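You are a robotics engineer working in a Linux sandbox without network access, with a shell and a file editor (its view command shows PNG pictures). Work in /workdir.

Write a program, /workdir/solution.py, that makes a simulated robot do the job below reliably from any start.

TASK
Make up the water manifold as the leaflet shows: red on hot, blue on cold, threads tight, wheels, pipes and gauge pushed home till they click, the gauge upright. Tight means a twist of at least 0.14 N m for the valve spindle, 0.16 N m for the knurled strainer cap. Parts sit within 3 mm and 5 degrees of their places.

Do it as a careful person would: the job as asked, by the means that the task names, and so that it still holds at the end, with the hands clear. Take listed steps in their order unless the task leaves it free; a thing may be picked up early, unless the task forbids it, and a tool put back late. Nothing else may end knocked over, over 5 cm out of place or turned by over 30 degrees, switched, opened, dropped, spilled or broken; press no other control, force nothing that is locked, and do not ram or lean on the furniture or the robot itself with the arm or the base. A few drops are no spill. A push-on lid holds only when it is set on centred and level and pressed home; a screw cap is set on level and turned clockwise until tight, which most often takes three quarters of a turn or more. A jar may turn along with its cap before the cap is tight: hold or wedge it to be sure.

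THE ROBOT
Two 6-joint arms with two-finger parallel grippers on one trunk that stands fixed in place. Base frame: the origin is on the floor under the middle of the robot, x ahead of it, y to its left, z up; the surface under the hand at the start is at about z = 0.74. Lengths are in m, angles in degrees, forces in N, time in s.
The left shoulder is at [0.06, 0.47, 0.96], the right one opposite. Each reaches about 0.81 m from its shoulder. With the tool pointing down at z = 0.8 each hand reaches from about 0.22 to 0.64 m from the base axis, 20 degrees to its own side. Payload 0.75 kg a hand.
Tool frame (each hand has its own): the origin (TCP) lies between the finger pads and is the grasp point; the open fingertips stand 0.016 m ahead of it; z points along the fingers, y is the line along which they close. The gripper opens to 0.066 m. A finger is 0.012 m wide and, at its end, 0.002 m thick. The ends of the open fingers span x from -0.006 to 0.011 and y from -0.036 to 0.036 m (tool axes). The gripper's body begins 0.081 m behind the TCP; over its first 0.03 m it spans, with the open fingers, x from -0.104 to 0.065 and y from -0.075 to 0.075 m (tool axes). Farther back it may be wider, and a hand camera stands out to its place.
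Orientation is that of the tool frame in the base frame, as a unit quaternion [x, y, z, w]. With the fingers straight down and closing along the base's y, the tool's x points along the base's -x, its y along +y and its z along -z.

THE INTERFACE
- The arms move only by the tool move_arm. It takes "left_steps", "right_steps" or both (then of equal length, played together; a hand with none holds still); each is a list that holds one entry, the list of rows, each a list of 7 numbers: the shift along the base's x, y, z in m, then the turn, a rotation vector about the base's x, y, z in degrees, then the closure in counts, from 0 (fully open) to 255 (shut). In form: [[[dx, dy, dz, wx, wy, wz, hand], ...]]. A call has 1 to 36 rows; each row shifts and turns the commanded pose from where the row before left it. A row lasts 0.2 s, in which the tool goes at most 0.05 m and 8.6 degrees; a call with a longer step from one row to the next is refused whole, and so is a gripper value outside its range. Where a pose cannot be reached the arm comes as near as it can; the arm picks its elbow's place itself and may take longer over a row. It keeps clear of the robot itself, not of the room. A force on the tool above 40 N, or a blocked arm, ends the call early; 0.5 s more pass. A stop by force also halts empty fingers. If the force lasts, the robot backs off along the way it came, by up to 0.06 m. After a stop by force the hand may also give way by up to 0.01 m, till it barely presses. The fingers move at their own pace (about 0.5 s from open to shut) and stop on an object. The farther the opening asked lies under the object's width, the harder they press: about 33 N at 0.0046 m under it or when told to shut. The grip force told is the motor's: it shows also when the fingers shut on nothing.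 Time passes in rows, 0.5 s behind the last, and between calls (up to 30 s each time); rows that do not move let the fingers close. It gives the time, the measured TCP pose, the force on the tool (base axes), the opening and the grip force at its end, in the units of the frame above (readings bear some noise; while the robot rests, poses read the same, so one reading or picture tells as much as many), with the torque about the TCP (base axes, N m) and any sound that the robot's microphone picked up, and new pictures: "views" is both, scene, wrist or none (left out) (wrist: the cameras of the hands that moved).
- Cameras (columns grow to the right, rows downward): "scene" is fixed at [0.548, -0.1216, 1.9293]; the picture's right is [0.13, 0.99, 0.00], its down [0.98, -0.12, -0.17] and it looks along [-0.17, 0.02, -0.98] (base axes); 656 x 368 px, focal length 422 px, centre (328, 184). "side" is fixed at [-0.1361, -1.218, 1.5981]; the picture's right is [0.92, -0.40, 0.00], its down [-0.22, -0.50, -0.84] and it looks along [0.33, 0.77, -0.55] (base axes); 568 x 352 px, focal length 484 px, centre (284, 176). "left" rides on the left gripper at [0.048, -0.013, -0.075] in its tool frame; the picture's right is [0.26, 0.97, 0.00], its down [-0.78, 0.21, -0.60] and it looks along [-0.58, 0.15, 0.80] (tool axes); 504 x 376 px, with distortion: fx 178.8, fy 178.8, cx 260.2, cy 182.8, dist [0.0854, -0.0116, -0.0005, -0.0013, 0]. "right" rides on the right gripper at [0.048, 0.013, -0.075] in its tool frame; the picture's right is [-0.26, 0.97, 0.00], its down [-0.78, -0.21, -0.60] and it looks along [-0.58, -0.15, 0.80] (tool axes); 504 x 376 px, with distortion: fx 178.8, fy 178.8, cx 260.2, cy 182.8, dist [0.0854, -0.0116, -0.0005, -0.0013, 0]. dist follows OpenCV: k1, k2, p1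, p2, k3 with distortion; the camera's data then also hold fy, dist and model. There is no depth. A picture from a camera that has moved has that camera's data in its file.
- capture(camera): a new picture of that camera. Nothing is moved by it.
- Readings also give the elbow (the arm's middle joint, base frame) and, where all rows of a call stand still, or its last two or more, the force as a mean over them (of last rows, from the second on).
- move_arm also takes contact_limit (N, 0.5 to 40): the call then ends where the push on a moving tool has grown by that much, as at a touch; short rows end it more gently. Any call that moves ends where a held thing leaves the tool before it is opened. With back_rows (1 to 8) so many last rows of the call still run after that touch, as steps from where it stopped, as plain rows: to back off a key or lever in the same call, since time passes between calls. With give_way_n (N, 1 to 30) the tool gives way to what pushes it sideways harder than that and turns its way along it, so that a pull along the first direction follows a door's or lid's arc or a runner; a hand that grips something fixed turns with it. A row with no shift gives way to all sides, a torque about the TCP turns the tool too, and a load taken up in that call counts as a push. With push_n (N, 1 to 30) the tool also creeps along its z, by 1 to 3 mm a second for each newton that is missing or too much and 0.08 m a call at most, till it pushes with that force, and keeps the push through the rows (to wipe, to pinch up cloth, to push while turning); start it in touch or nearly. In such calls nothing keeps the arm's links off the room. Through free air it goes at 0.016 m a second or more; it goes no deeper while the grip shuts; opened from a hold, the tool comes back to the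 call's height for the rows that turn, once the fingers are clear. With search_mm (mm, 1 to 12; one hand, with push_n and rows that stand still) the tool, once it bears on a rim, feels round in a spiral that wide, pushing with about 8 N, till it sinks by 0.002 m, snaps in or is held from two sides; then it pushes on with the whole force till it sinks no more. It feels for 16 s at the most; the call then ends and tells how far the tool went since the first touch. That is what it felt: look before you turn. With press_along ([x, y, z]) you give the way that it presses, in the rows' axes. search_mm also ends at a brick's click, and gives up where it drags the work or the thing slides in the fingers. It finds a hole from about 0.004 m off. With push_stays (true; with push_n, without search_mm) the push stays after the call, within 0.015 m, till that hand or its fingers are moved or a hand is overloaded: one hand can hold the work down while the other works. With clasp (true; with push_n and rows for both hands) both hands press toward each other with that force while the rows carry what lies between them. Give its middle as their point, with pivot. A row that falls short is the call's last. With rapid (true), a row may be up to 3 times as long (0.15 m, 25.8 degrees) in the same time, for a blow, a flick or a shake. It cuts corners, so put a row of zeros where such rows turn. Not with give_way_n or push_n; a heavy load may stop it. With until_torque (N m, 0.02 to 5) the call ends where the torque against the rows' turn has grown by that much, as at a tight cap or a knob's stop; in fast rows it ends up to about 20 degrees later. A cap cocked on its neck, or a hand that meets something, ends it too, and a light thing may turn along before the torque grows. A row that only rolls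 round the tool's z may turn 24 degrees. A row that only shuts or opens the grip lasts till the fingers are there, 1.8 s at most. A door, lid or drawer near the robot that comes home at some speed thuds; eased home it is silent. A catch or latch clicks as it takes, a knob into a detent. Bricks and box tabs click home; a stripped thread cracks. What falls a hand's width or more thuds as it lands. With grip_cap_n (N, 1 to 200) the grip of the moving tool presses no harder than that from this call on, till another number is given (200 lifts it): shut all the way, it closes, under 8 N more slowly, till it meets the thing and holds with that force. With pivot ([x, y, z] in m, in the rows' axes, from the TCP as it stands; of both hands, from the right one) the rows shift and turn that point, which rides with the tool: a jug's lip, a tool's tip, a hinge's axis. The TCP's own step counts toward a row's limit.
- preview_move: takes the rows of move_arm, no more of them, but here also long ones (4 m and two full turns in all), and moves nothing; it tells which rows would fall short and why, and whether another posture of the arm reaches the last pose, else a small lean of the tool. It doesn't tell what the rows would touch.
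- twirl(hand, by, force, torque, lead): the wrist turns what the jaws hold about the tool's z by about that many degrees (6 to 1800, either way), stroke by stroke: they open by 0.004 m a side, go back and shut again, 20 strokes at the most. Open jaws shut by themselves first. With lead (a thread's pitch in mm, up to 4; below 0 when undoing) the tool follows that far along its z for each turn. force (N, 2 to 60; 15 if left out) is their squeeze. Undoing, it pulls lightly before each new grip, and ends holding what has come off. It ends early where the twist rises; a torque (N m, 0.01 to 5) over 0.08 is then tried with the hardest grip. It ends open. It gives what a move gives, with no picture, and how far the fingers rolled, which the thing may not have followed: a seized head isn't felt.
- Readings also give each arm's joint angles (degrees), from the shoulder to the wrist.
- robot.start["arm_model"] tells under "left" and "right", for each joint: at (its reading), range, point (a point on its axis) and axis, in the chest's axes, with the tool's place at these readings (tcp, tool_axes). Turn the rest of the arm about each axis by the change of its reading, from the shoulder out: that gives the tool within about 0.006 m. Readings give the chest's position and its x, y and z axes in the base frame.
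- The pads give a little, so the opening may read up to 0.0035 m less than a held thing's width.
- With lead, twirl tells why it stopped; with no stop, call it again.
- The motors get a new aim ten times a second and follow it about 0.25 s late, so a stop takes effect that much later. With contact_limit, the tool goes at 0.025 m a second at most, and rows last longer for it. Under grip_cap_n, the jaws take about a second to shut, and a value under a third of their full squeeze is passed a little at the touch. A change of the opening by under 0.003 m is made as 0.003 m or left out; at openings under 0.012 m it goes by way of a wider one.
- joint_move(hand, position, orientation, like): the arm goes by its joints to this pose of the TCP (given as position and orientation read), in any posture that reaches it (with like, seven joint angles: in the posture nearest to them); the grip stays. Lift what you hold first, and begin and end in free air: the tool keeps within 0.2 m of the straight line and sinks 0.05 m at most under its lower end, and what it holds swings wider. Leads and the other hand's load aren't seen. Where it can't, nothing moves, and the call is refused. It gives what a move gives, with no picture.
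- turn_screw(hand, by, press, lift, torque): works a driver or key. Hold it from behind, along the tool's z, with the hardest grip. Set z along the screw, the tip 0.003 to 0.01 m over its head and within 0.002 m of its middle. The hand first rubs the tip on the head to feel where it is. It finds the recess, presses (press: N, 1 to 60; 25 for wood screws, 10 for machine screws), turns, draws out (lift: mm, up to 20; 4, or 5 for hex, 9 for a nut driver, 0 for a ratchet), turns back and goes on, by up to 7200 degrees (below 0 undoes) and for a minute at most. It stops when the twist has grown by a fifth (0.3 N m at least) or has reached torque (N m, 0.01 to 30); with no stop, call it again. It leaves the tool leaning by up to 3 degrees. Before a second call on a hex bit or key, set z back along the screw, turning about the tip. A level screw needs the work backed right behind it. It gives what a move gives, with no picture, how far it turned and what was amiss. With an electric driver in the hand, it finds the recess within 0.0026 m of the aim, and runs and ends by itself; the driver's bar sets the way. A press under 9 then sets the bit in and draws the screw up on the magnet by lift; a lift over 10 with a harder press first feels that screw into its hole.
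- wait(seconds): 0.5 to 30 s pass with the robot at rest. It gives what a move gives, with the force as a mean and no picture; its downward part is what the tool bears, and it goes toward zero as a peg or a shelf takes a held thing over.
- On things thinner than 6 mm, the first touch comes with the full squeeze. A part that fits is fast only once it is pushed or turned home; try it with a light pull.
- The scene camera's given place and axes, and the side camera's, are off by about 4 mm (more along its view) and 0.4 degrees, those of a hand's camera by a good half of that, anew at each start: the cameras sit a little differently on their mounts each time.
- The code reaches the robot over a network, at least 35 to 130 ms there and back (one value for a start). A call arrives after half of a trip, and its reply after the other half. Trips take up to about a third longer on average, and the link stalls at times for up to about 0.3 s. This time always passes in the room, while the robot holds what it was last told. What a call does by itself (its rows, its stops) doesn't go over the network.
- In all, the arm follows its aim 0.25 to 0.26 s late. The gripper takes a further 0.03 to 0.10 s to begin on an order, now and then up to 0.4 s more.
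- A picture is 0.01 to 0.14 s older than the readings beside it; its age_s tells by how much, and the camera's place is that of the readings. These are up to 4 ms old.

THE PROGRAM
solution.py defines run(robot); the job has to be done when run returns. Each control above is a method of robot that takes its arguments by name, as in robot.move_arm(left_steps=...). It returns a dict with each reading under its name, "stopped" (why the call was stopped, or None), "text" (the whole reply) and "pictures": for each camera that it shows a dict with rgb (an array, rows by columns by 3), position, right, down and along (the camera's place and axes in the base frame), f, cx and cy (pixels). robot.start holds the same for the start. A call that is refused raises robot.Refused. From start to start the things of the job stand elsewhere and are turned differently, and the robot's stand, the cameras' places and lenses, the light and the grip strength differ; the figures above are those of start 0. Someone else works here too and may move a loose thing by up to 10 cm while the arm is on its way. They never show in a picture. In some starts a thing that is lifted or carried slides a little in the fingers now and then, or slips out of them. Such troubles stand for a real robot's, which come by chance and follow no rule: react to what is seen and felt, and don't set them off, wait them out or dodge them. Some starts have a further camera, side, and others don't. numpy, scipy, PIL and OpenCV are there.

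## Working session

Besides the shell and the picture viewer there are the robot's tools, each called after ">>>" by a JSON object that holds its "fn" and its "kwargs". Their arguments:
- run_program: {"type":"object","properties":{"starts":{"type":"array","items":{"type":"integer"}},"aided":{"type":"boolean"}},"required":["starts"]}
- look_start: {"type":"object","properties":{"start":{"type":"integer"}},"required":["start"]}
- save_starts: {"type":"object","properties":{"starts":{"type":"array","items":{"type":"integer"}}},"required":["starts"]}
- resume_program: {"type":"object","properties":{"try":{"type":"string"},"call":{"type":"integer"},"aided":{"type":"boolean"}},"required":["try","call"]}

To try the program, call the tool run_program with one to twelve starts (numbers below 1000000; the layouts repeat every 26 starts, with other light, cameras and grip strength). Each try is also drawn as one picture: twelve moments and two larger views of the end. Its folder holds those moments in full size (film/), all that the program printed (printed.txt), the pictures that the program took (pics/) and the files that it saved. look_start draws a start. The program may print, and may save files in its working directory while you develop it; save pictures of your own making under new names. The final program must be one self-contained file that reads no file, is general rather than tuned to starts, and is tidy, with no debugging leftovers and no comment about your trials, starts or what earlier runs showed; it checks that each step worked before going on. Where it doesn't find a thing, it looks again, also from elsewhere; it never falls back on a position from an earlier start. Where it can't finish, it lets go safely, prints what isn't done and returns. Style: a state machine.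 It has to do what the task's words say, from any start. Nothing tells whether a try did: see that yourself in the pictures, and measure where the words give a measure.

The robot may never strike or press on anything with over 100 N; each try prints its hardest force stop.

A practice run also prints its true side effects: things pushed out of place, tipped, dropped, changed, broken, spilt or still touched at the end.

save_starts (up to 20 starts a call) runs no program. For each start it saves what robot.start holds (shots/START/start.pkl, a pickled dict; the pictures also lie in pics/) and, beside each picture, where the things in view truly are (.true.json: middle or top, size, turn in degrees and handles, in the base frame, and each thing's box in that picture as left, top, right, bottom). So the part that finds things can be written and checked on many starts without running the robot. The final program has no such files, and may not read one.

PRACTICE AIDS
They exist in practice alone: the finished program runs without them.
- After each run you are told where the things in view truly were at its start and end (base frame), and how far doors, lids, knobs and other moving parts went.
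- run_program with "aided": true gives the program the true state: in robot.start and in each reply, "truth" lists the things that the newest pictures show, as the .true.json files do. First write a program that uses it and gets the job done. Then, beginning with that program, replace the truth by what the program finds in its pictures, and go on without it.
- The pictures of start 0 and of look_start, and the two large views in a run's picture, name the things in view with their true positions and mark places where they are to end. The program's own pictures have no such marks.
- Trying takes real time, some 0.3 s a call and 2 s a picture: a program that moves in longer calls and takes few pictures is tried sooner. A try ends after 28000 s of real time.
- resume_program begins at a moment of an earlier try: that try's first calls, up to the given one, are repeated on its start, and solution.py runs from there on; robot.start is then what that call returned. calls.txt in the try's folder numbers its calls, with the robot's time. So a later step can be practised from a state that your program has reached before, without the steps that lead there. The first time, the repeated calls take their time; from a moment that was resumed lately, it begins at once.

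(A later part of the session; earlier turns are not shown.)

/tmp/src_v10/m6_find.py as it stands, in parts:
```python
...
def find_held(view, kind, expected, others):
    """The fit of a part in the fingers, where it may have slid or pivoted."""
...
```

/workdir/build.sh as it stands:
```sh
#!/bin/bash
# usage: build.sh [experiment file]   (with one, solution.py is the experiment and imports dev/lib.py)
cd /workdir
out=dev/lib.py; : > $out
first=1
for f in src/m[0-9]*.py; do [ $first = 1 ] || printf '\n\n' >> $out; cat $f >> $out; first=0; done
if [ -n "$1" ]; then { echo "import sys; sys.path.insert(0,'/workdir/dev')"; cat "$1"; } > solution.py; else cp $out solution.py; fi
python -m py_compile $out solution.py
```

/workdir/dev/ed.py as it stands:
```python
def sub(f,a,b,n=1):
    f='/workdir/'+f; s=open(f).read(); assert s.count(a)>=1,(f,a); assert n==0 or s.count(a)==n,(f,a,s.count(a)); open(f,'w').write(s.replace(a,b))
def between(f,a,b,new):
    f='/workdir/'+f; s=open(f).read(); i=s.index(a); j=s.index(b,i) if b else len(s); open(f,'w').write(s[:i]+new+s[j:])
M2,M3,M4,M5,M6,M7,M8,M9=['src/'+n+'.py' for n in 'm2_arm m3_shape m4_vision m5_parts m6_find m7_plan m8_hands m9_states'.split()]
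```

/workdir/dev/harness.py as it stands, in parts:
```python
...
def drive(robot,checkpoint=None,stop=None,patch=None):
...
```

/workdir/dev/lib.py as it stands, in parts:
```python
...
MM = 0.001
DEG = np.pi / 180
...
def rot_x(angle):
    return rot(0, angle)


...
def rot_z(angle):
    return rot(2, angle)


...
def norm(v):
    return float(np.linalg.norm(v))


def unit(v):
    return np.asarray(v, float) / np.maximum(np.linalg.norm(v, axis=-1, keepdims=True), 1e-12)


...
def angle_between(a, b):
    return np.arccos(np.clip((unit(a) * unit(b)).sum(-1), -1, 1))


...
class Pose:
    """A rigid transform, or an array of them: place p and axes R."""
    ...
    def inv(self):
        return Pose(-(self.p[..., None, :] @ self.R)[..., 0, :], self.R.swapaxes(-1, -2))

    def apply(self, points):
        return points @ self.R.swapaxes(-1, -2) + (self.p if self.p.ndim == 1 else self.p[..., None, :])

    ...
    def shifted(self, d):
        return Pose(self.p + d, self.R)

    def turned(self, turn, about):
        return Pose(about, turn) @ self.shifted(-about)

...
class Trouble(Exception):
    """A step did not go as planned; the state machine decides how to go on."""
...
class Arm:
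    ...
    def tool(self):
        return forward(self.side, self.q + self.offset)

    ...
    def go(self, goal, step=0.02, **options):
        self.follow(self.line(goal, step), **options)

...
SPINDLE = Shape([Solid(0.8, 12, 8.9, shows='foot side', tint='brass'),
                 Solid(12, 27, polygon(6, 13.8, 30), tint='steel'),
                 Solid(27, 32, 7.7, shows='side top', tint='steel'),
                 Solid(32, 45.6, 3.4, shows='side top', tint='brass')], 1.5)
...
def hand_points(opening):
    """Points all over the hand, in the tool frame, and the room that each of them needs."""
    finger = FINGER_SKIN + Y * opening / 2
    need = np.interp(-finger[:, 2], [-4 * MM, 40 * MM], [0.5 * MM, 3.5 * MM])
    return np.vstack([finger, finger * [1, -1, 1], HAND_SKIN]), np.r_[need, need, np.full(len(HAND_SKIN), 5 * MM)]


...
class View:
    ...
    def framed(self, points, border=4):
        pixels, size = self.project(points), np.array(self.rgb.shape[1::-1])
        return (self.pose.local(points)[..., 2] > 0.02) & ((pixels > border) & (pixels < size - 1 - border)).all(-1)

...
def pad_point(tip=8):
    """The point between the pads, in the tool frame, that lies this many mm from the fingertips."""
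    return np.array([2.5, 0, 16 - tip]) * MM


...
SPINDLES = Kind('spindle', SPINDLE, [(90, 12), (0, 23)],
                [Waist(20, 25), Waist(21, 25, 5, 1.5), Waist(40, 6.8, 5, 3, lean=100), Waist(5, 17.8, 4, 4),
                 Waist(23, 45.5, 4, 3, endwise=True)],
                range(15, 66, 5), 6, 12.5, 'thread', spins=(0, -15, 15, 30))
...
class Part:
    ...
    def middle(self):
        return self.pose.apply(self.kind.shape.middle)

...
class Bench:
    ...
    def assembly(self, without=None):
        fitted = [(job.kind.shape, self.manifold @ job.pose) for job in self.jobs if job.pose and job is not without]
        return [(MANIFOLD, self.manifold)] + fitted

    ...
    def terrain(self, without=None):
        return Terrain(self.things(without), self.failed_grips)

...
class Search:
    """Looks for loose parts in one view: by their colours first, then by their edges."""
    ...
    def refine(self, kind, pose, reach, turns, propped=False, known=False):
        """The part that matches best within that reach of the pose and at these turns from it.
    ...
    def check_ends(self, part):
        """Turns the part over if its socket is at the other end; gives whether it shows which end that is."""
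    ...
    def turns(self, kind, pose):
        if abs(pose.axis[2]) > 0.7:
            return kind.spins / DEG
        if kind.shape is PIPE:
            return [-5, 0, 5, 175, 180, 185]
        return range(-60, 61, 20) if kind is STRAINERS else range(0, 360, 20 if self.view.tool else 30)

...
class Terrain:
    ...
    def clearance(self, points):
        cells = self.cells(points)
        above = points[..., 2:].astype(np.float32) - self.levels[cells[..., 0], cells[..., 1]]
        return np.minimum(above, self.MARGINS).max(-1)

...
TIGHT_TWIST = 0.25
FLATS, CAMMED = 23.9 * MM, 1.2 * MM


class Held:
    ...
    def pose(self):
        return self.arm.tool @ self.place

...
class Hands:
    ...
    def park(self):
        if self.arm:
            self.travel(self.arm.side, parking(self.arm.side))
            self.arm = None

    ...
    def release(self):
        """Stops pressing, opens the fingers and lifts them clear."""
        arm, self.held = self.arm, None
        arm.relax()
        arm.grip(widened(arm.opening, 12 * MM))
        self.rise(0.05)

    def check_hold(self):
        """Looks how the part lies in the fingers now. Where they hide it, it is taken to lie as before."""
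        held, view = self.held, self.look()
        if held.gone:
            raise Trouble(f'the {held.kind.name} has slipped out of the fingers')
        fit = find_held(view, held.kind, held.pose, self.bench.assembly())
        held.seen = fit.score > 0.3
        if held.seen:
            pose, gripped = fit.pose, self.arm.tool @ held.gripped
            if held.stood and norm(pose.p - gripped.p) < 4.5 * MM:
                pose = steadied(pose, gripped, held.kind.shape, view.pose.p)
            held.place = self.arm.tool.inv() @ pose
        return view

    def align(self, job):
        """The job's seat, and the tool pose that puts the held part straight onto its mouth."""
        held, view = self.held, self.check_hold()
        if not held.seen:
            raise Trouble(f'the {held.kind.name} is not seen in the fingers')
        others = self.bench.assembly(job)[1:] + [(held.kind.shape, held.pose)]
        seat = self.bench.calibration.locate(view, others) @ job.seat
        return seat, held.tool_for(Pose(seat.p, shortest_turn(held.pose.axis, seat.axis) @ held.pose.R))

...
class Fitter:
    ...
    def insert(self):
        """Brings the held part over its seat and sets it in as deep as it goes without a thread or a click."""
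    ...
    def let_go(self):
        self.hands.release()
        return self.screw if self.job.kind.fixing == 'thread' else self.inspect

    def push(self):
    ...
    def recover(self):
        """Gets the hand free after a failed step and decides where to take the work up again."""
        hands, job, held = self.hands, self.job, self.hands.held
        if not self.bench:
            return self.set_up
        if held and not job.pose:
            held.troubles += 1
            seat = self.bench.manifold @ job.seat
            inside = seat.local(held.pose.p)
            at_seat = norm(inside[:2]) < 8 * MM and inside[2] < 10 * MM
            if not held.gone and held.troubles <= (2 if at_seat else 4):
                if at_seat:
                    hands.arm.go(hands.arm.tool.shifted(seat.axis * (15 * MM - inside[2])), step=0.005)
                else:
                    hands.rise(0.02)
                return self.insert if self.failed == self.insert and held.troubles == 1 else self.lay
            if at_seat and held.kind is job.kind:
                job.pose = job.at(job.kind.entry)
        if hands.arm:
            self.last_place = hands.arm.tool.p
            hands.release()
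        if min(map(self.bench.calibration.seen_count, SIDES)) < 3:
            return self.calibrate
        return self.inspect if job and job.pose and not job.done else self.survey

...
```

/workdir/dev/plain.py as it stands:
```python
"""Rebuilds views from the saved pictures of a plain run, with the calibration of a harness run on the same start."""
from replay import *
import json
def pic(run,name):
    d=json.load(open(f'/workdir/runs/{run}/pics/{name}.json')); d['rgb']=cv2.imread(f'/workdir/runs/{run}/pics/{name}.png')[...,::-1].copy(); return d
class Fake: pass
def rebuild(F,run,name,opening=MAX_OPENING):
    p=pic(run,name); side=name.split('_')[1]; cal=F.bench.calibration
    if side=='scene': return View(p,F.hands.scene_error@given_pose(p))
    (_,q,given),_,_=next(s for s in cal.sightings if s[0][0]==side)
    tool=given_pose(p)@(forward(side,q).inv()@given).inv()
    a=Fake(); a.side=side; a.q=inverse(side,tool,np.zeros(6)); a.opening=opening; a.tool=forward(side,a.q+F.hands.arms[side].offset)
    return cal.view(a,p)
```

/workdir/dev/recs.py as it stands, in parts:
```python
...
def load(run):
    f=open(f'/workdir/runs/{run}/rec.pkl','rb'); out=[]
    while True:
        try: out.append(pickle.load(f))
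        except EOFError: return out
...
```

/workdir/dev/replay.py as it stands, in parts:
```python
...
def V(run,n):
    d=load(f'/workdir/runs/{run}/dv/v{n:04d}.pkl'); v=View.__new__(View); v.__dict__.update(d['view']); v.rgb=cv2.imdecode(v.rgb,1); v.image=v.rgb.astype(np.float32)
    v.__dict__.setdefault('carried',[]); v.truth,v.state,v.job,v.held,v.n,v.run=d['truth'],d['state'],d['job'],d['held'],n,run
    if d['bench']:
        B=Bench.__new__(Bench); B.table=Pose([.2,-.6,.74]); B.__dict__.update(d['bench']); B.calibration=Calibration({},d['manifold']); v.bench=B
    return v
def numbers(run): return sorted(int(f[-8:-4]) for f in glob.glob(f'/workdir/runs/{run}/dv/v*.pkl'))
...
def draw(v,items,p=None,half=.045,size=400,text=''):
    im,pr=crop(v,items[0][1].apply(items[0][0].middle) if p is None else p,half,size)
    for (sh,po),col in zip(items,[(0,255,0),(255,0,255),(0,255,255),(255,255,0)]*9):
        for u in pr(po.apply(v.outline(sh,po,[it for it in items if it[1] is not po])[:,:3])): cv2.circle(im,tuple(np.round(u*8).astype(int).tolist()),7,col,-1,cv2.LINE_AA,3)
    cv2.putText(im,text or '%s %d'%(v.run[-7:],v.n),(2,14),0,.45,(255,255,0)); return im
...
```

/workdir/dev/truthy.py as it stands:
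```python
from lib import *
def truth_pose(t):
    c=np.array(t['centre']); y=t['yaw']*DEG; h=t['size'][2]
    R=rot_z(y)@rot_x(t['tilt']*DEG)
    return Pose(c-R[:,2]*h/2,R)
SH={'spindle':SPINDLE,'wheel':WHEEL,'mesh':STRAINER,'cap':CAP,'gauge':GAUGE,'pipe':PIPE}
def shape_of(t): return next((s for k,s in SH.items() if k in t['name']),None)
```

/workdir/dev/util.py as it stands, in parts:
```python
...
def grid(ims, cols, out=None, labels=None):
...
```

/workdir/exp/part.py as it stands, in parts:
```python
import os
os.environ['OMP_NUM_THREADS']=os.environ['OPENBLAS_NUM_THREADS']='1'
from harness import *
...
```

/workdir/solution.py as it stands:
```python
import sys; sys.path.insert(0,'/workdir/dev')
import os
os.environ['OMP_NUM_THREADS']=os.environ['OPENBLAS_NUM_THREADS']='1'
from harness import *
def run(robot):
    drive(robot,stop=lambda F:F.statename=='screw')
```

```bash
cd /workdir; ./build.sh; ls runs/047_start1039/dv | grep ^s | tr '\n' ' '; cat > t3.py <<'E'
import sys,re; sys.path.insert(0,'dev')
from plain import *
import os
f=sorted(glob.glob('runs/047_start1039/dv/s*_choose.pkl'))[0]; F=load(f)[0]; B=F.bench
run='046_start1039'
names=sorted((os.path.basename(f)[:-4] for f in glob.glob(f'runs/{run}/pics/*.png')),key=lambda s:int(s.split('_')[0]))
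p0=min(B.loose,key=lambda p:norm(p.middle-[.475,-.185,.752])); print(p0.middle*1000,p0.pose.axis,p0.score)
ims=[]
for nm in names:
    n=int(nm.split('_')[0])
    if not 65<=n<=238 or 'side' in nm: continue
    v=rebuild(F,run,nm); v.carried=[]; v.run=run; v.n=n
    if v.tool and (norm(v.pose.p-p0.middle)>lib.FAR or not v.framed(p0.middle[None]).all()): continue
    s=Search(v,B); fl=p0.pose.turned(rot_z(np.pi),p0.middle)
    a=s.refine(SPINDLES,p0.pose,6*MM,[-20,0,20]); b=s.refine(SPINDLES,fl,6*MM,[-20,0,20]); c=s.refine(SPINDLES,p0.pose,6*MM,s.turns(SPINDLES,p0.pose))
    print(nm,'dist %.0f'%(norm(v.pose.p-p0.middle)*1000),'sight/axis %.0f'%(angle_between(v.pose.p-p0.middle,p0.pose.axis)/DEG),'right %.2f %d flipped %.2f %d'%(a.score,a.sure,b.score,b.sure),'all %.2f ang %.0f'%(c.score,angle_between(c.pose.axis,p0.pose.axis)/DEG))
    ims.append(draw(v,[(SPINDLE,a.pose),(SPINDLE,b.pose)],half=.04,size=260,text=nm))
cv2.imwrite('/tmp/a.png',grid(ims,6)[...,::-1] if False else grid(ims,6))
E
OMP_NUM_THREADS=1 python t3.py; grep -n "^SURE\|^NEAR\|^FAR\|SURE," src/*.py | head -3; sed -n '/^def likeliest/,/^$/p' src/m*.py; sed -n '/def grid/,/^def /p' dev/recs.py | head
```

```text
s0000_set_up.pkl s0003_calibrate.pkl s0050_survey.pkl s0082_choose.pkl s0082_close_in.pkl s0087_pick.pkl s0097_lay.pkl s0112_choose.pkl s0112_close_in.pkl s0117_pick.pkl s0125_lay.pkl s0141_choose.pkl s0141_close_in.pkl s0146_pick.pkl s0152_shove.pkl s0168_shove.pkl s0180_lay.pkl s0180_shove.pkl s0195_choose.pkl s0195_close_in.pkl s0199_pick.pkl s0205_insert.pkl s0221_let_go.pkl s0224_screw.pkl [ 480.97 -181.04  751.78] [ 0.9   0.44 -0.  ] 0.7217914462089539
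065_scene dist 1149 sight/axis 103 right 0.65 0 flipped 0.51 0 all 0.65 ang 0
076_right dist 279 sight/axis 141 right 0.00 0 flipped 0.00 0 all 0.00 ang 0
091_right dist 239 sight/axis 52 right 0.33 0 flipped 0.35 0 all 0.35 ang 178
098_right dist 151 sight/axis 93 right 0.67 1 flipped 0.38 0 all 0.67 ang 1
102_right dist 196 sight/axis 103 right 0.29 0 flipped 0.18 0 all 0.12 ang 119
122_right dist 270 sight/axis 94 right 0.67 0 flipped 0.43 0 all 0.67 ang 1
136_right dist 211 sight/axis 86 right 0.71 1 flipped 0.41 0 all 0.71 ang 1
139_right dist 281 sight/axis 89 right 0.00 0 flipped 0.00 0 all 0.00 ang 0
201_right dist 268 sight/axis 65 right 0.00 0 flipped 0.05 0 all 0.05 ang 160
205_right dist 260 sight/axis 58 right 0.58 0 flipped 0.48 0 all 0.58 ang 1
228_right dist 310 sight/axis 107 right 0.00 0 flipped 0.00 0 all 0.00 ang 0
src/m6_find.py:4:SURE, NEAR, FAR = 0.45, 0.24, 0.33
def likeliest(view, maps, shape, poses, shifts, others, bonus, count=2):
    """Of all these poses at all these shifts, the few whose edges match the view best."""
    tried = []
    for pose in poses:
        samples = view.outline(shape, pose, others)
        if len(samples) >= 12:
            moved = pose.shifted(shifts)
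            scores = edge_scores(view, maps, samples, pose, moved.apply(samples[:, :3])) + bonus(moved)
            tried.append((scores.max(), moved[scores.argmax()]))
    return [pose for _, pose in sorted(tried, key=lambda t: -t[0])[:count]]
Traceback (most recent call last):
  File "/workdir/t3.py", line 18, in <module>
    cv2.imwrite('/tmp/a.png',grid(ims,6)[...,::-1] if False else grid(ims,6))
    ~~~~~~~~~~~^^^^^^^^^^^^^^^^^^^^^^^^^^^^^^^^^^^^^^^^^^^^^^^^^^^^^^^^^^^^^^
cv2.error: OpenCV(4.12.0) :-1: error: (-5:Bad argument) in function 'imwrite'
> Overload resolution failed:
>  - img is not a numpy array, neither a scalar
>  - Expected Ptr<cv::UMat> for argument 'img'
```

```bash
cd /workdir; grep -n "def grid" -A6 dev/recs.py; sed -i 's/\[.475,-.185,.752\]/[.438,-.101,.752]/; s/^cv2.imwrite.*/ims+=[0*ims[0]]*(-len(ims)%6); cv2.imwrite("\/tmp\/a.png",np.vstack([np.hstack(ims[i:i+6]) for i in range(0,len(ims),6)])[...,::-1])/' t3.py; OMP_NUM_THREADS=1 python t3.py
```

```text
[441.65 -96.91 752.02] [-0.67  0.74 -0.  ] 0.5914979577064514
065_scene dist 1139 sight/axis 83 right 0.68 0 flipped 0.45 0 all 0.68 ang 1
091_right dist 239 sight/axis 112 right 0.58 1 flipped 0.31 0 all 0.58 ang 1
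102_right dist 152 sight/axis 71 right 0.64 1 flipped 0.50 1 all 0.64 ang 0
122_right dist 212 sight/axis 60 right 0.57 1 flipped 0.52 1 all 0.57 ang 1
136_right dist 163 sight/axis 75 right 0.66 1 flipped 0.49 1 all 0.66 ang 0
139_right dist 208 sight/axis 48 right 0.11 0 flipped 0.08 0 all 0.16 ang 99
142_right dist 247 sight/axis 60 right 0.55 0 flipped 0.47 0 all 0.55 ang 0
201_right dist 319 sight/axis 137 right 0.55 0 flipped 0.30 0 all 0.55 ang 0
205_right dist 295 sight/axis 129 right 0.17 0 flipped 0.12 0 all 0.12 ang 61
228_right dist 238 sight/axis 38 right 0.42 0 flipped 0.35 0 all 0.42 ang 1
236_right dist 154 sight/axis 137 right 0.55 0 flipped 0.30 0 all 0.55 ang 0
238_right dist 114 sight/axis 144 right 0.47 0 flipped 0.31 0 all 0.47 ang 0
```

View /tmp/a.png

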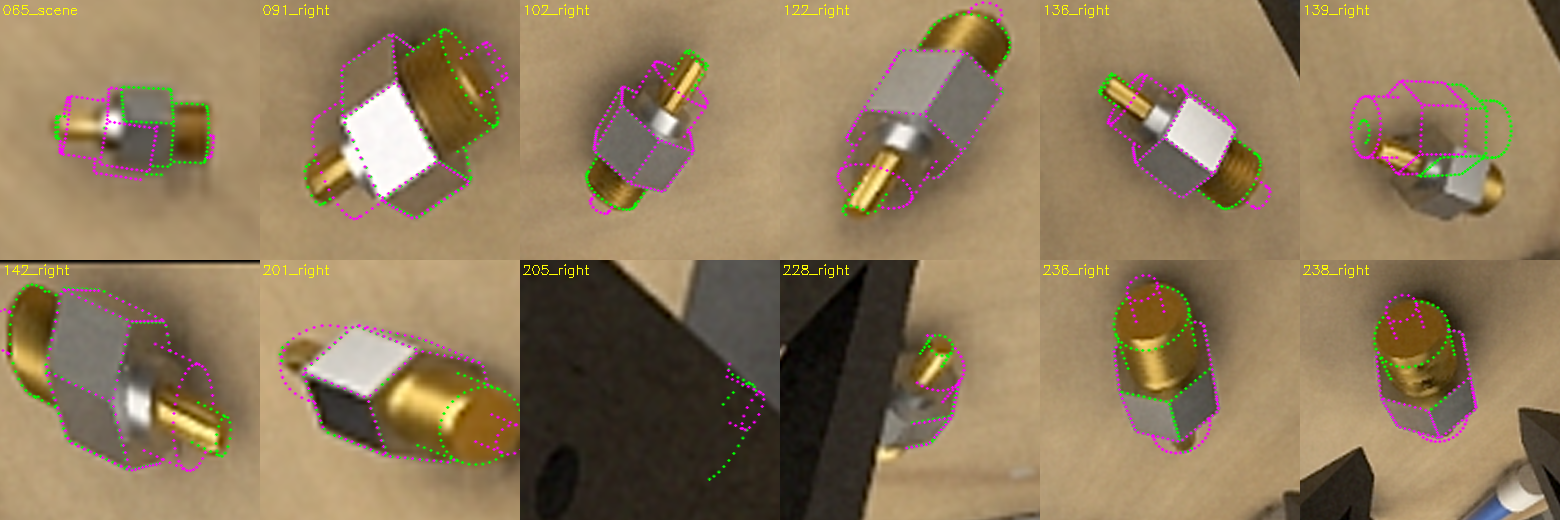

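```bash
cd /workdir; sed -n '/^def find_held/,/^def steadied/p' src/m6_find.py >/dev/null; cat > t3.py <<'E'
import sys,re; sys.path.insert(0,'dev')
from plain import *
import os
f=sorted(glob.glob('runs/047_start1039/dv/s*_choose.pkl'))[0]; F=load(f)[0]; B=F.bench
run='046_start1039'; ims=[]
flip=Pose(Z*39*MM,rot_x(np.pi))
place=None
for n in (249,245,251,253,258):
    v=rebuild(F,run,'%03d_right'%n,0.024); v.carried=[]; v.run=run; v.n=n
    if place is None:
        up=unit(Z-v.tool.R[:,1]*v.tool.R[2,1]); R=np.c_[v.tool.R[:,1],np.cross(up,v.tool.R[:,1]),up]
        place=v.tool.inv()@Pose(v.tool.apply(pad_point())-up*20*MM,R)
    e=v.tool@place; t=time.time()
    a=find_held(v,SPINDLES,e,B.assembly()); b=find_held(v,SPINDLES,(a.pose or e)@flip,B.assembly()); c=find_held(v,SPINDLES,e@flip,B.assembly())
    print(n,'as thought %.2f %d flipped %.2f %d / %.2f'%(a.score,a.count,b.score,b.count,c.score),time.time()-t)
    ims.append(draw(v,[(SPINDLE,a.pose),(SPINDLE,b.pose)],half=.04,size=300))
cv2.imwrite("/tmp/a.png",np.hstack(ims)[...,::-1])
E
OMP_NUM_THREADS=1 python t3.py; for d in runs/*/dv; do echo $d $(ls $d | grep -c ^v); done | awk '$2>100' | tr '\n' ' '
```

```text
249 as thought 0.52 139 flipped 0.77 115 / 0.76 0.6269769668579102
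245 as thought 0.54 133 flipped 0.83 103 / 0.83 0.5719401836395264
251 as thought 0.52 141 flipped 0.77 116 / 0.73 0.5751008987426758
253 as thought 0.51 141 flipped 0.76 115 / 0.74 0.5866484642028809
258 as thought 0.48 135 flipped 0.74 114 / 0.75 0.5686306953430176
runs/026_start1/dv 165 runs/026_start3/dv 239 runs/029_start0/dv 241 runs/029_start10/dv 294 runs/029_start15/dv 217 runs/029_start16/dv 384 runs/029_start24/dv 183 runs/029_start25/dv 201 runs/030_start10/dv 102 runs/030_start21/dv 135 runs/031_start36/dv 229 runs/031_start41/dv 209 runs/032_start27/dv 171 runs/032_start29/dv 133 runs/032_start30/dv 192 runs/032_start32/dv 219 runs/033_start33/dv 150 runs/033_start34/dv 179 runs/033_start35/dv 189 runs/033_start37/dv 402 runs/035_start52/dv 206 runs/035_start54/dv 182 runs/035_start57/dv 177 runs/035_start68/dv 221 runs/035_start70/dv 206 runs/035_start71/dv 327 runs/035_start73/dv 195 runs/035_start74/dv 171 runs/036_start101/dv 162 runs/036_start82/dv 162 runs/036_start84/dv 176 runs/036_start85/dv 167 runs/036_start86/dv 164 runs/036_start87/dv 166 runs/036_start89/dv 165 runs/036_start92/dv 171 runs/036_start94/dv 185 runs/036_start95/dv 162 runs/036_start97/dv 364 runs/036_start98/dv 169 runs/037_start45/dv 191 runs/037_start97/dv 206 
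```

View /tmp/a.png

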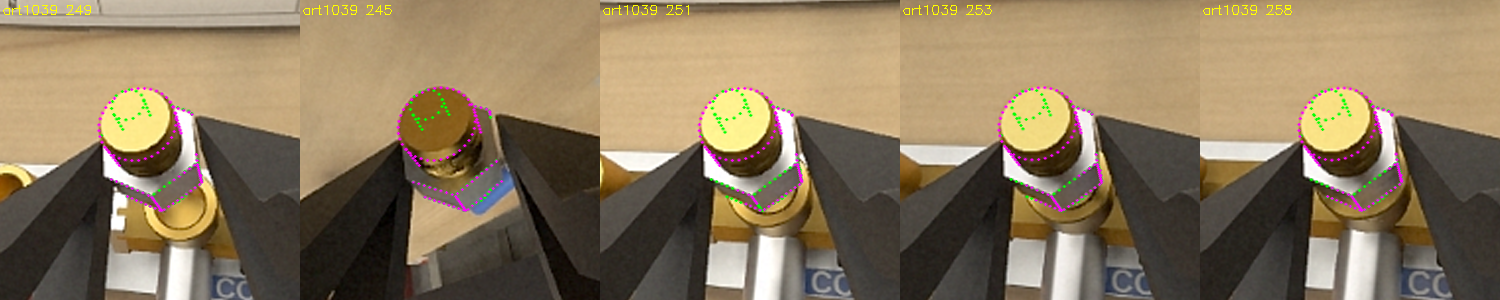

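```bash
cd /workdir; cat > t3.py <<'E'
import sys,re; sys.path.insert(0,'dev')
from replay import *
import os
flip=Pose(Z*39*MM,rot_x(np.pi)); out=[]
runs=[d.split('/')[1] for d in sorted(glob.glob('runs/03[1-7]*/dv'))][int(sys.argv[1])::2]
for run in runs:
    last=None
    for n in numbers(run):
        try: v=V(run,n)
        except Exception as e: continue
        if not(v.held and v.held[0] is SPINDLES and v.tool and v.state in('pick','insert','lay')): last=None; continue
        last=(last or 0)+1
        if last>2 and n%4: continue
        A=v.bench.assembly()
        a=find_held(v,SPINDLES,v.held[1],A); b=find_held(v,SPINDLES,v.held[1]@flip,A)
        print(run,n,v.state,'%.2f %.2f %.2f'%(a.score,b.score,b.score-a.score),a.count,b.count,'%.0f'%(angle_between(v.held[1].axis,v.pose.p-v.held[1].apply(SPINDLE.middle))/DEG),flush=True)
E
(OMP_NUM_THREADS=1 timeout 550 python t3.py 0 > /tmp/f0.txt 2>&1 &) ; OMP_NUM_THREADS=1 timeout 550 python t3.py 1 > /tmp/f1.txt 2>&1; sleep 15; cat /tmp/f0.txt /tmp/f1.txt | wc -l; cat /tmp/f0.txt /tmp/f1.txt | sort -k6,6gr | head -20; cat /tmp/f0.txt /tmp/f1.txt | awk '{print $6}' | sort -g | awk '{a[NR]=$1} END{print a[int(NR*.05)],a[int(NR*.5)],a[int(NR*.9)],a[int(NR*.97)]}'
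```

```text
415
033_start34 84 insert 0.40 0.66 0.26 72 20 84
033_start33 85 insert 0.41 0.58 0.17 27 18 95
032_start29 82 insert 0.23 0.31 0.07 62 48 24
035_start73 692 insert 0.59 0.65 0.07 103 96 13
037_start45 103 insert 0.56 0.60 0.04 123 108 12
036_start97 680 insert 0.62 0.65 0.03 86 94 2
032_start29 99 pick 0.36 0.38 0.02 155 130 96
036_start97 620 insert 0.60 0.61 0.02 103 92 11
036_start97 688 insert 0.61 0.63 0.02 86 85 1
036_start82 218 insert 0.64 0.65 0.01 165 144 18
036_start97 612 insert 0.59 0.60 0.01 111 98 10
036_start97 628 insert 0.62 0.63 0.01 107 96 8
031_start36 817 pick 0.00 0.00 0.00 0 0 64
031_start36 820 lay 0.00 0.00 0.00 0 0 64
032_start30 126 insert 0.63 0.63 0.00 152 131 17
035_start68 492 insert 0.64 0.65 0.00 142 104 14
035_start70 627 pick 0.00 0.00 0.00 0 0 31
035_start70 631 lay 0.00 0.00 0.00 0 0 31
036_start92 554 pick 0.00 0.00 0.00 0 0 57
036_start92 556 lay 0.00 0.00 0.00 0 0 57
-0.28 -0.18 -0.04 0.00
```

```bash
cd /workdir; cat /tmp/f0.txt /tmp/f1.txt | awk '$3!="insert"' | sort -k6,6gr | head -24 | tail -16;  cat > t3.py <<'E'
import sys,re; sys.path.insert(0,'dev')
from replay import *
flip=Pose(Z*39*MM,rot_x(np.pi)); ims=[]
for run,n in (('033_start34',84),('033_start33',85),('032_start29',82),('035_start73',692),('037_start45',103)):
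    v=V(run,n); A=v.bench.assembly()
    a=find_held(v,SPINDLES,v.held[1],A); b=find_held(v,SPINDLES,v.held[1]@flip,A)
    ims.append(draw(v,[(SPINDLE,a.pose),(SPINDLE,b.pose)],half=.04,size=300))
cv2.imwrite("/tmp/a.png",np.hstack(ims)[...,::-1])
E
OMP_NUM_THREADS=1 python t3.py
```

```text
035_start70 675 pick 0.66 0.64 -0.02 147 126 19
035_start74 78 pick 0.67 0.66 -0.02 167 144 16
035_start68 486 pick 0.74 0.71 -0.03 142 145 14
037_start45 409 pick 0.67 0.64 -0.03 135 123 15
036_start97 121 pick 0.61 0.56 -0.04 135 110 14
032_start30 118 pick 0.76 0.70 -0.06 158 130 19
032_start30 89 pick 0.74 0.68 -0.06 163 144 19
035_start71 504 pick 0.77 0.69 -0.08 165 140 18
036_start86 357 pick 0.73 0.64 -0.08 142 120 19
036_start97 563 pick 0.62 0.54 -0.08 134 131 13
031_start41 199 pick 0.67 0.57 -0.09 155 167 90
035_start71 184 pick 0.75 0.66 -0.09 142 116 14
036_start87 514 pick 0.75 0.65 -0.10 188 156 31
037_start45 548 pick 0.80 0.70 -0.10 166 144 17
032_start29 76 pick 0.72 0.61 -0.11 180 156 26
035_start68 337 pick 0.76 0.65 -0.11 163 142 21
```

View /tmp/a.png

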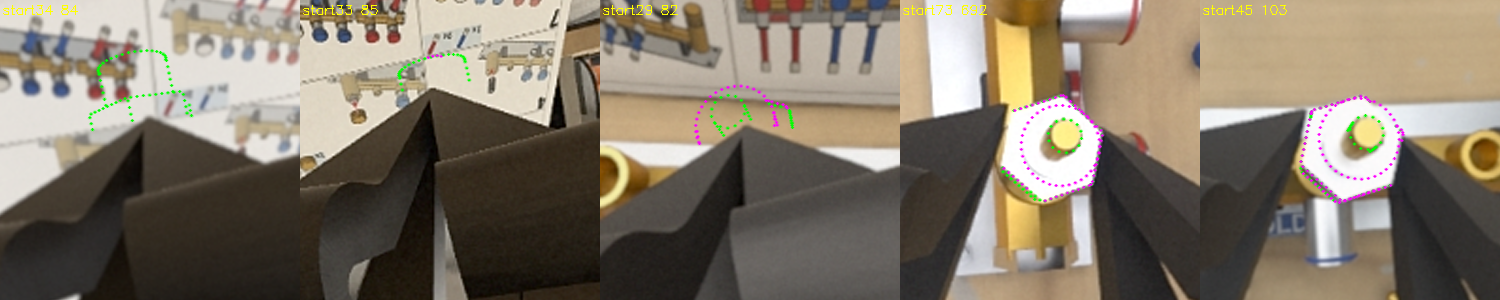

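```bash
cd /workdir; cat > t3.py <<'E'
import sys; sys.path.insert(0,'dev')
from ed import *
sub(M8,'''        held.seen = fit.score > 0.3
''','''        if held.kind is SPINDLES:
            self.check_ends(view, fit.score)
        held.seen = fit.score > 0.3
''')
sub(M8,'''    def align(self, job):
''','''    def check_ends(self, view, score):
        """From afar a spindle's ends may be mistaken for each other; in the fingers they show plainly."""
        held = self.held
        fit = find_held(view, SPINDLES, held.pose @ END_FOR_END, self.bench.assembly())
        if fit.score > max(score + 0.13, 0.55):
            held.place = held.gripped = self.arm.tool.inv() @ fit.pose
            raise Trouble('the spindle lies the other way round in the fingers')

    def align(self, job):
''')
sub(M8,'''FLATS, CAMMED = 23.9 * MM, 1.2 * MM
''','''FLATS, CAMMED = 23.9 * MM, 1.2 * MM
END_FOR_END = Pose(Z * 39 * MM, rot_x(np.pi))
''')
E
python t3.py; cat > exp/flip.py <<'E'
import os
os.environ['OMP_NUM_THREADS']=os.environ['OPENBLAS_NUM_THREADS']='1'
from harness import *
def run(robot):
    def patch(F):
        for p in F.bench.loose:
            if p.kind is SPINDLES: p.pose=p.pose.turned(rot_z(np.pi),p.pose.apply(Z*.0195))
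        obs=F.observe; seen=[]
        def observe(v):
            if F.hands.held: seen.append(1)
            if seen: obs(v)
        F.observe=observe
    drive(robot,'/workdir/runs/047_start1039/dv/s0195_choose.pkl',stop=lambda F:sum(j.done for j in F.bench.jobs)>=2,patch=patch)
E
./build.sh exp/flip.py
```

```text
(no output)
```

>>> {"fn": "resume_program", "kwargs": {"try": "047_start1039", "call": 195}}

```text
start 1039: the program crashed; ended at 338 s after 0 calls; force stops 0; side effects: none; picture: runs/048_start1039/film.png
truly, at the start (base frame, m): mesh strainer middle [0.421, -0.401, 0.787], turned -109.0 degrees; valve spindle middle [0.309, -0.368, 0.752], turned -165.0 degrees; red handwheel middle [0.586, 0.316, 0.751], turned -124.0 degrees; red pipe tail middle [0.387, 0.287, 0.754], turned -90.0 degrees; valve spindle middle [0.438, -0.101, 0.752], turned -138.0 degrees; red handwheel middle [0.579, 0.471, 0.751], turned 169.0 degrees; red pipe tail middle [0.387, 0.381, 0.754], turned -90.0 degrees; valve spindle middle [0.636, -0.128, 0.752], turned 120.0 degrees; blue handwheel middle [0.427, 0.122, 0.751], turned -16.0 degrees; blue pipe tail middle [0.387, 0.237, 0.754], turned -90.0 degrees; valve spindle middle [0.475, -0.185, 0.752], turned 115.0 degrees; blue handwheel middle [0.516, 0.259, 0.751], turned -105.0 degrees; blue pipe tail middle [0.387, 0.335, 0.754], turned -90.0 degrees; knurled strainer cap middle [0.488, -0.418, 0.773], turned -79.0 degrees; pressure gauge middle [0.644, -0.054, 0.763], turned -9.0 degrees
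truly, at the end (base frame, m): mesh strainer middle [0.421, -0.401, 0.787], turned -109.0 degrees; valve spindle middle [0.309, -0.368, 0.752], turned -165.0 degrees; red handwheel middle [0.586, 0.316, 0.751], turned -124.0 degrees; red pipe tail middle [0.387, 0.287, 0.754], turned -90.0 degrees; valve spindle middle [0.438, -0.101, 0.752], turned -138.0 degrees; red handwheel middle [0.579, 0.471, 0.751], turned 169.0 degrees; red pipe tail middle [0.387, 0.381, 0.754], turned -90.0 degrees; valve spindle middle [0.638, -0.21, 0.752], turned 105.0 degrees; blue handwheel middle [0.427, 0.122, 0.751], turned -16.0 degrees; blue pipe tail middle [0.356, -0.164, 0.75], turned -152.0 degrees; valve spindle middle [0.475, -0.185, 0.752], turned 115.0 degrees; blue handwheel middle [0.516, 0.259, 0.751], turned -105.0 degrees; blue pipe tail middle [0.387, 0.335, 0.754], turned -90.0 degrees; knurled strainer cap middle [0.488, -0.418, 0.773], turned -79.0 degrees; pressure gauge middle [0.411, 0.003, 0.758], turned -13.0 degrees
Traceback (most recent call last):
  File "solution.py", line 14, in run
    drive(robot,'/workdir/runs/047_start1039/dv/s0195_choose.pkl',stop=lambda F:sum(j.done for j in F.bench.jobs)>=2,patch=patch)
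    ~~~~~^^^^^^^^^^^^^^^^^^^^^^^^^^^^^^^^^^^^^^^^^^^^^^^^^^^^^^^^^^^^^^^^^^^^^^^^^^^^^^^^^^^^^^^^^^^^^^^^^^^^^^^^^^^^^^^^^^^^^^^^
  File "/workdir/dev/harness.py", line 91, in drive
    if F.statename not in ('scout',): dump((F,F.statename,R.n),'dv/s%04d_%s.pkl'%(R.n,F.statename))
                                      ~~~~^^^^^^^^^^^^^^^^^^^^^^^^^^^^^^^^^^^^^^^^^^^^^^^^^^^^^^^^^
  File "/workdir/dev/harness.py", line 33, in dump
    with open(f,'wb') as h: P(h).dump(o)
                            ~~~~~~~~~^^^
AttributeError: Can't get local object 'run.<locals>.patch.<locals>.observe'
```

```bash
cd /workdir; sed -i 's/obs=F.observe;/obs=Fitter.observe;/; s/def observe(v):/def observe(F,v):/; s/obs(v)/obs(F,v)/; s/F.observe=observe/Fitter.observe=observe/' exp/flip.py; ./build.sh exp/flip.py
```

```text
(no output)
```

>>> {"fn": "resume_program", "kwargs": {"try": "047_start1039", "call": 195}}

```text
start 1039: the program ran to its end; ended at 1168 s after 566 calls; force stops 0; side effects: none; picture: runs/049_start1039/film.png
truly, at the start (base frame, m): mesh strainer middle [0.421, -0.401, 0.787], turned -109.0 degrees; valve spindle middle [0.309, -0.368, 0.752], turned -165.0 degrees; red handwheel middle [0.586, 0.316, 0.751], turned -124.0 degrees; red pipe tail middle [0.387, 0.287, 0.754], turned -90.0 degrees; valve spindle middle [0.438, -0.101, 0.752], turned -138.0 degrees; red handwheel middle [0.579, 0.471, 0.751], turned 169.0 degrees; red pipe tail middle [0.387, 0.381, 0.754], turned -90.0 degrees; valve spindle middle [0.636, -0.128, 0.752], turned 120.0 degrees; blue handwheel middle [0.427, 0.122, 0.751], turned -16.0 degrees; blue pipe tail middle [0.387, 0.237, 0.754], turned -90.0 degrees; valve spindle middle [0.475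, -0.185, 0.752], turned 115.0 degrees; blue handwheel middle [0.516, 0.259, 0.751], turned -105.0 degrees; blue pipe tail middle [0.387, 0.335, 0.754], turned -90.0 degrees; knurled strainer cap middle [0.488, -0.418, 0.773], turned -79.0 degrees; pressure gauge middle [0.644, -0.054, 0.763], turned -9.0 degrees
truly, at the end (base frame, m): mesh strainer middle [0.421, -0.401, 0.787], turned -109.0 degrees; valve spindle middle [0.565, -0.055, 0.828], turned 94.0 degrees; red handwheel middle [0.586, 0.316, 0.751], turned -124.0 degrees; red pipe tail middle [0.387, 0.287, 0.754], turned -90.0 degrees; valve spindle middle [0.565, 0.01, 0.828], turned -155.0 degrees; red handwheel middle [0.579, 0.471, 0.751], turned 169.0 degrees; red pipe tail middle [0.387, 0.381, 0.754], turned -90.0 degrees; valve spindle middle [0.638, -0.21, 0.752], turned 105.0 degrees; blue handwheel middle [0.499, 0.088, 0.751], turned -17.0 degrees; blue pipe tail middle [0.356, -0.164, 0.75], turned -152.0 degrees; valve spindle middle [0.492, -0.068, 0.752], turned 165.0 degrees; blue handwheel middle [0.516, 0.259, 0.751], turned -105.0 degrees; blue pipe tail middle [0.387, 0.335, 0.754], turned -90.0 degrees; knurled strainer cap middle [0.488, -0.418, 0.773], turned -79.0 degrees; pressure gauge middle [0.411, 0.003, 0.758], turned -13.0 degrees; leaflet middle [0.811, 0.018, 0.873], turned -95.0 degrees
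pick: the right arm stopped in row 3 (right hand): the held thing left the tool; the commanded pose is now the measured one
pick: the spindle lies the other way round in the fingers
lay: there is no place to lay the spindle
lay: there is no place to lay the spindle
lay: there is no place to lay the spindle
lay: there is no place to lay the spindle
```

```bash
cd /workdir; grep -v "locate\|stroke " runs/049_start1039/log.txt | cut -c1-190 | sed -n 1,95p
```

```text
[195 t0 real0 cpu0] choose spindle 3
  fetch spindle right 6.0 q[  30   51   62   35   79 -113] direct [-123. -260.   13.] tilt90 w25 skew0 lean35
[195 t0 real1 cpu1] close_in spindle 3
[199 t345 real7 cpu2] pick spindle 3
  seize 205 open 26.3 [ 0.2 -0.  -0.2] 
  ! 206 move_arm stopped in row 3 (right hand): the held thing left the tool; the commanded pose is now the measured one stopped in row 3 (right hand): the held thing left the tool; the comm
>> pick: the right arm stopped in row 3 (right hand): the held thing left the tool; the commanded pose is now the measured one
[206 t352 real13 cpu2] recover spindle 3
[209 t356 real15 cpu2] survey spindle 3
  parts 211 pi0.80 pi0.74 pi0.73 pi0.72 wh0.81 wh0.81 wh0.80 st0.78 wh0.77 ca0.75 sp0.69 sp0.68 sp0.65 st0.61 sp0.56 ga0.44 ca0.38 ga0.27 ga0.19
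[211 t359 real20 cpu4] scout spindle 3
[214 t366 real25 cpu4] scout spindle 3
[216 t368 real27 cpu4] scout spindle 3
[218 t370 real29 cpu4] scout spindle 3
[220 t372 real31 cpu5] scout spindle 3
[222 t377 real35 cpu5] scout spindle 3
[224 t379 real37 cpu5] scout spindle 3
[226 t382 real39 cpu5] scout spindle 3
[228 t384 real41 cpu5] scout spindle 3
[230 t387 real44 cpu5] scout spindle 3
[233 t392 real47 cpu6] scout spindle 3
[236 t394 real50 cpu6] scout spindle 3
[239 t397 real53 cpu6] scout spindle 3
[243 t401 real56 cpu6] scout spindle 3
[247 t407 real60 cpu6] scout spindle 3
[251 t410 real64 cpu7] scout spindle 3
[254 t416 real68 cpu7] scout spindle 3
[257 t420 real72 cpu7] scout spindle 3
[260 t425 real76 cpu7] scout spindle 3
[263 t430 real80 cpu7] scout spindle 3
[265 t432 real82 cpu8] scout spindle 3
[267 t434 real84 cpu8] scout spindle 3
[270 t440 real88 cpu8] scout spindle 3
[272 t442 real91 cpu8] scout spindle 3
[274 t445 real93 cpu8] scout spindle 3
[277 t450 real100 cpu8] scout spindle 3
[281 t455 real103 cpu9] scout spindle 3
[285 t460 real108 cpu9] scout spindle 3
[288 t465 real112 cpu9] scout spindle 3
[290 t466 real113 cpu9] scout spindle 3
[294 t471 real117 cpu9] scout spindle 3
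[294 t471 real117 cpu9] choose spindle 3
  fetch spindle right 8.1 q[  37   25  108  -12   23 -159] direct [ -97. -343.   13.] tilt90 w25 skew0 lean25
[294 t471 real118 cpu10] close_in spindle 3
[299 t480 real125 cpu11] pick spindle 3
  seize 303 open 26.3 [ 0.2 -0.1  1. ] 
  held 305 0.57 150 [-0.5  0.6  0.3] [1.3 0.1 0.7] 
  held 305 0.81 155 [-0.4  0.9  0.1] [ 0.  -0.1  0.1] 
>> pick: the spindle lies the other way round in the fingers
[305 t484 real130 cpu11] recover spindle 3
[306 t486 real131 cpu11] lay spindle 3
>> lay: there is no place to lay the spindle
[306 t486 real131 cpu11] recover spindle 3
[307 t487 real133 cpu11] lay spindle 3
>> lay: there is no place to lay the spindle
[307 t487 real133 cpu12] recover spindle 3
[308 t489 real134 cpu12] lay spindle 3
>> lay: there is no place to lay the spindle
[308 t489 real134 cpu12] recover spindle 3
[309 t490 real135 cpu12] lay spindle 3
>> lay: there is no place to lay the spindle
[309 t490 real136 cpu12] recover spindle 3
  ! 311 move_arm  heard: thud
[312 t493 real138 cpu12] survey spindle 3
  parts 314 pi0.81 pi0.74 pi0.73 pi0.69 wh0.82 wh0.81 wh0.80 st0.78 ca0.75 wh0.75 sp0.67 sp0.61 st0.61 sp0.55 sp0.53 ga0.41 sp0.35 sp0.27 ga0.26 ga0.20
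[314 t496 real143 cpu14] scout spindle 3
[317 t502 real147 cpu14] scout spindle 3
[322 t510 real153 cpu15] scout spindle 3
[324 t512 real155 cpu15] scout spindle 3
[327 t515 real158 cpu15] scout spindle 3
[330 t519 real161 cpu15] scout spindle 3
[332 t520 real163 cpu15] scout spindle 3
[334 t522 real164 cpu16] scout spindle 3
[338 t528 real170 cpu16] scout spindle 3
[341 t532 real173 cpu16] scout spindle 3
[344 t535 real176 cpu16] scout spindle 3
[346 t536 real177 cpu17] scout spindle 3
[348 t540 real180 cpu17] scout spindle 3
[351 t542 real183 cpu17] scout spindle 3
[355 t546 real186 cpu17] scout spindle 3
[359 t551 real190 cpu17] scout spindle 3
[362 t554 real192 cpu18] scout spindle 3
[366 t559 real196 cpu18] scout spindle 3
[370 t563 real200 cpu18] scout spindle 3
[374 t569 real204 cpu18] scout spindle 3
[378 t574 real208 cpu18] scout spindle 3
[381 t578 real211 cpu19] scout spindle 3
[384 t581 real214 cpu19] scout spindle 3
[387 t585 real218 cpu19] scout spindle 3
[389 t588 real220 cpu19] scout spindle 3
[392 t593 real224 cpu19] scout spindle 3
[395 t598 real228 cpu20] scout spindle 3
[398 t602 real231 cpu20] scout spindle 3
[401 t608 real236 cpu20] scout spindle 3
[405 t612 real240 cpu20] scout spindle 3
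```

```bash
cd /workdir; cat > t3.py <<'E'
import sys; sys.path.insert(0,'dev')
from ed import *
sub(M8,'''    def check_hold(self):
''','''    def abandon(self):
        """Lets go of what may still be held, from just above whatever lies below it."""
        arm, drops = self.arm, np.arange(0, 0.7, 3 * MM)
        try:
            if self.held and not self.held.gone:
                skin = arm.tool.apply(np.vstack([hand_points(arm.opening)[0], self.load]))
                free = self.bench.terrain().clearance(skin - drops[:, None, None] * Z).min(1) > 3 * MM
                if free[:2].all():
                    arm.go(arm.tool.shifted(-Z * drops[free.argmin() - 1]))
        finally:
            self.release()

    def check_hold(self):
''')
sub(M9,'''            self.last_place = hands.arm.tool.p
            hands.release()
''','''            self.last_place = hands.arm.tool.p
            hands.abandon()
''')
sub(M9,'''            self.hands.release()
        self.hands.park()
''','''            self.hands.abandon()
        self.hands.park()
''')
E
python t3.py; sed -i 's/stop=lambda F:sum(j.done for j in F.bench.jobs)>=2/stop=lambda F:F.statename=="survey" and F.robot.n>300 or any(j.done for j in F.bench.jobs)/' exp/flip.py; ./build.sh exp/flip.py; grep -n "BRINK =" -B1 -A2 src/*.py
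```

```text
src/m3_shape.py-133-# The drop beyond the table's near edge and its right end, seen from their corner; nothing is to be put there.
src/m3_shape.py:134:BRINK = Shape([Solid(0, 12, rectangle(-120, 0, y, y + 100)) for y in range(-100, 1400, 100)]
src/m3_shape.py-135-              + [Solid(0, 12, rectangle(x, x + 100, -120, 0)) for x in range(0, 600, 100)], 500)
src/m3_shape.py-136-CRADLE = Shape([Solid(0, 80, rectangle(-30, 30, -14, 2))], 100)
```

>>> {"fn": "resume_program", "kwargs": {"try": "047_start1039", "call": 195}}

```text
start 1039: the program ran to its end; ended at 519 s after 131 calls; force stops 0; side effects: none; picture: runs/050_start1039/film.png
truly, at the start (base frame, m): mesh strainer middle [0.421, -0.401, 0.787], turned -109.0 degrees; valve spindle middle [0.309, -0.368, 0.752], turned -165.0 degrees; red handwheel middle [0.586, 0.316, 0.751], turned -124.0 degrees; red pipe tail middle [0.387, 0.287, 0.754], turned -90.0 degrees; valve spindle middle [0.438, -0.101, 0.752], turned -138.0 degrees; red handwheel middle [0.579, 0.471, 0.751], turned 169.0 degrees; red pipe tail middle [0.387, 0.381, 0.754], turned -90.0 degrees; valve spindle middle [0.636, -0.128, 0.752], turned 120.0 degrees; blue handwheel middle [0.427, 0.122, 0.751], turned -16.0 degrees; blue pipe tail middle [0.387, 0.237, 0.754], turned -90.0 degrees; valve spindle middle [0.475, -0.185, 0.752], turned 115.0 degrees; blue handwheel middle [0.516, 0.259, 0.751], turned -105.0 degrees; blue pipe tail middle [0.387, 0.335, 0.754], turned -90.0 degrees; knurled strainer cap middle [0.488, -0.418, 0.773], turned -79.0 degrees; pressure gauge middle [0.644, -0.054, 0.763], turned -9.0 degrees
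truly, at the end (base frame, m): mesh strainer middle [0.421, -0.401, 0.787], turned -109.0 degrees; valve spindle middle [0.309, -0.368, 0.752], turned -165.0 degrees; red handwheel middle [0.586, 0.316, 0.751], turned -124.0 degrees; red pipe tail middle [0.387, 0.287, 0.754], turned -90.0 degrees; valve spindle middle [0.403, -0.176, 0.752], turned -141.0 degrees; red handwheel middle [0.579, 0.471, 0.751], turned 169.0 degrees; red pipe tail middle [0.387, 0.381, 0.754], turned -90.0 degrees; valve spindle middle [0.638, -0.21, 0.752], turned 105.0 degrees; blue handwheel middle [0.427, 0.122, 0.751], turned -16.0 degrees; blue pipe tail middle [0.356, -0.164, 0.75], turned -152.0 degrees; valve spindle middle [0.474, -0.186, 0.752], turned 115.0 degrees; blue handwheel middle [0.516, 0.259, 0.751], turned -105.0 degrees; blue pipe tail middle [0.387, 0.335, 0.754], turned -90.0 degrees; knurled strainer cap middle [0.488, -0.418, 0.773], turned -79.0 degrees; pressure gauge middle [0.411, 0.003, 0.758], turned -13.0 degrees; leaflet middle [0.811, 0.018, 0.873], turned -95.0 degrees
pick: the spindle lies the other way round in the fingers
lay: there is no place to lay the spindle
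lay: there is no place to lay the spindle
lay: there is no place to lay the spindle
lay: there is no place to lay the spindle
pick: the spindle lies the other way round in the fingers
lay: there is no place to lay the spindle
lay: there is no place to lay the spindle
lay: there is no place to lay the spindle
lay: there is no place to lay the spindle
```

```bash
cd /workdir; grep -c thud runs/050_start1039/log.txt; sed -i 's/END_FOR_END = Pose(Z \* 39 \* MM, rot_x(np.pi))/END_FOR_END = Pose(Z * 39 * MM, rot_y(np.pi))/' src/m8_hands.py; grep -n END_FOR_END src/m8_hands.py; sed -i 's/stop=lambda F:F.statename=="survey" and F.robot.n>300 or any/stop=lambda F:any/' exp/flip.py; ./build.sh exp/flip.py
```

```text
0
6:END_FOR_END = Pose(Z * 39 * MM, rot_y(np.pi))
138:        fit = find_held(view, SPINDLES, held.pose @ END_FOR_END, self.bench.assembly())
```

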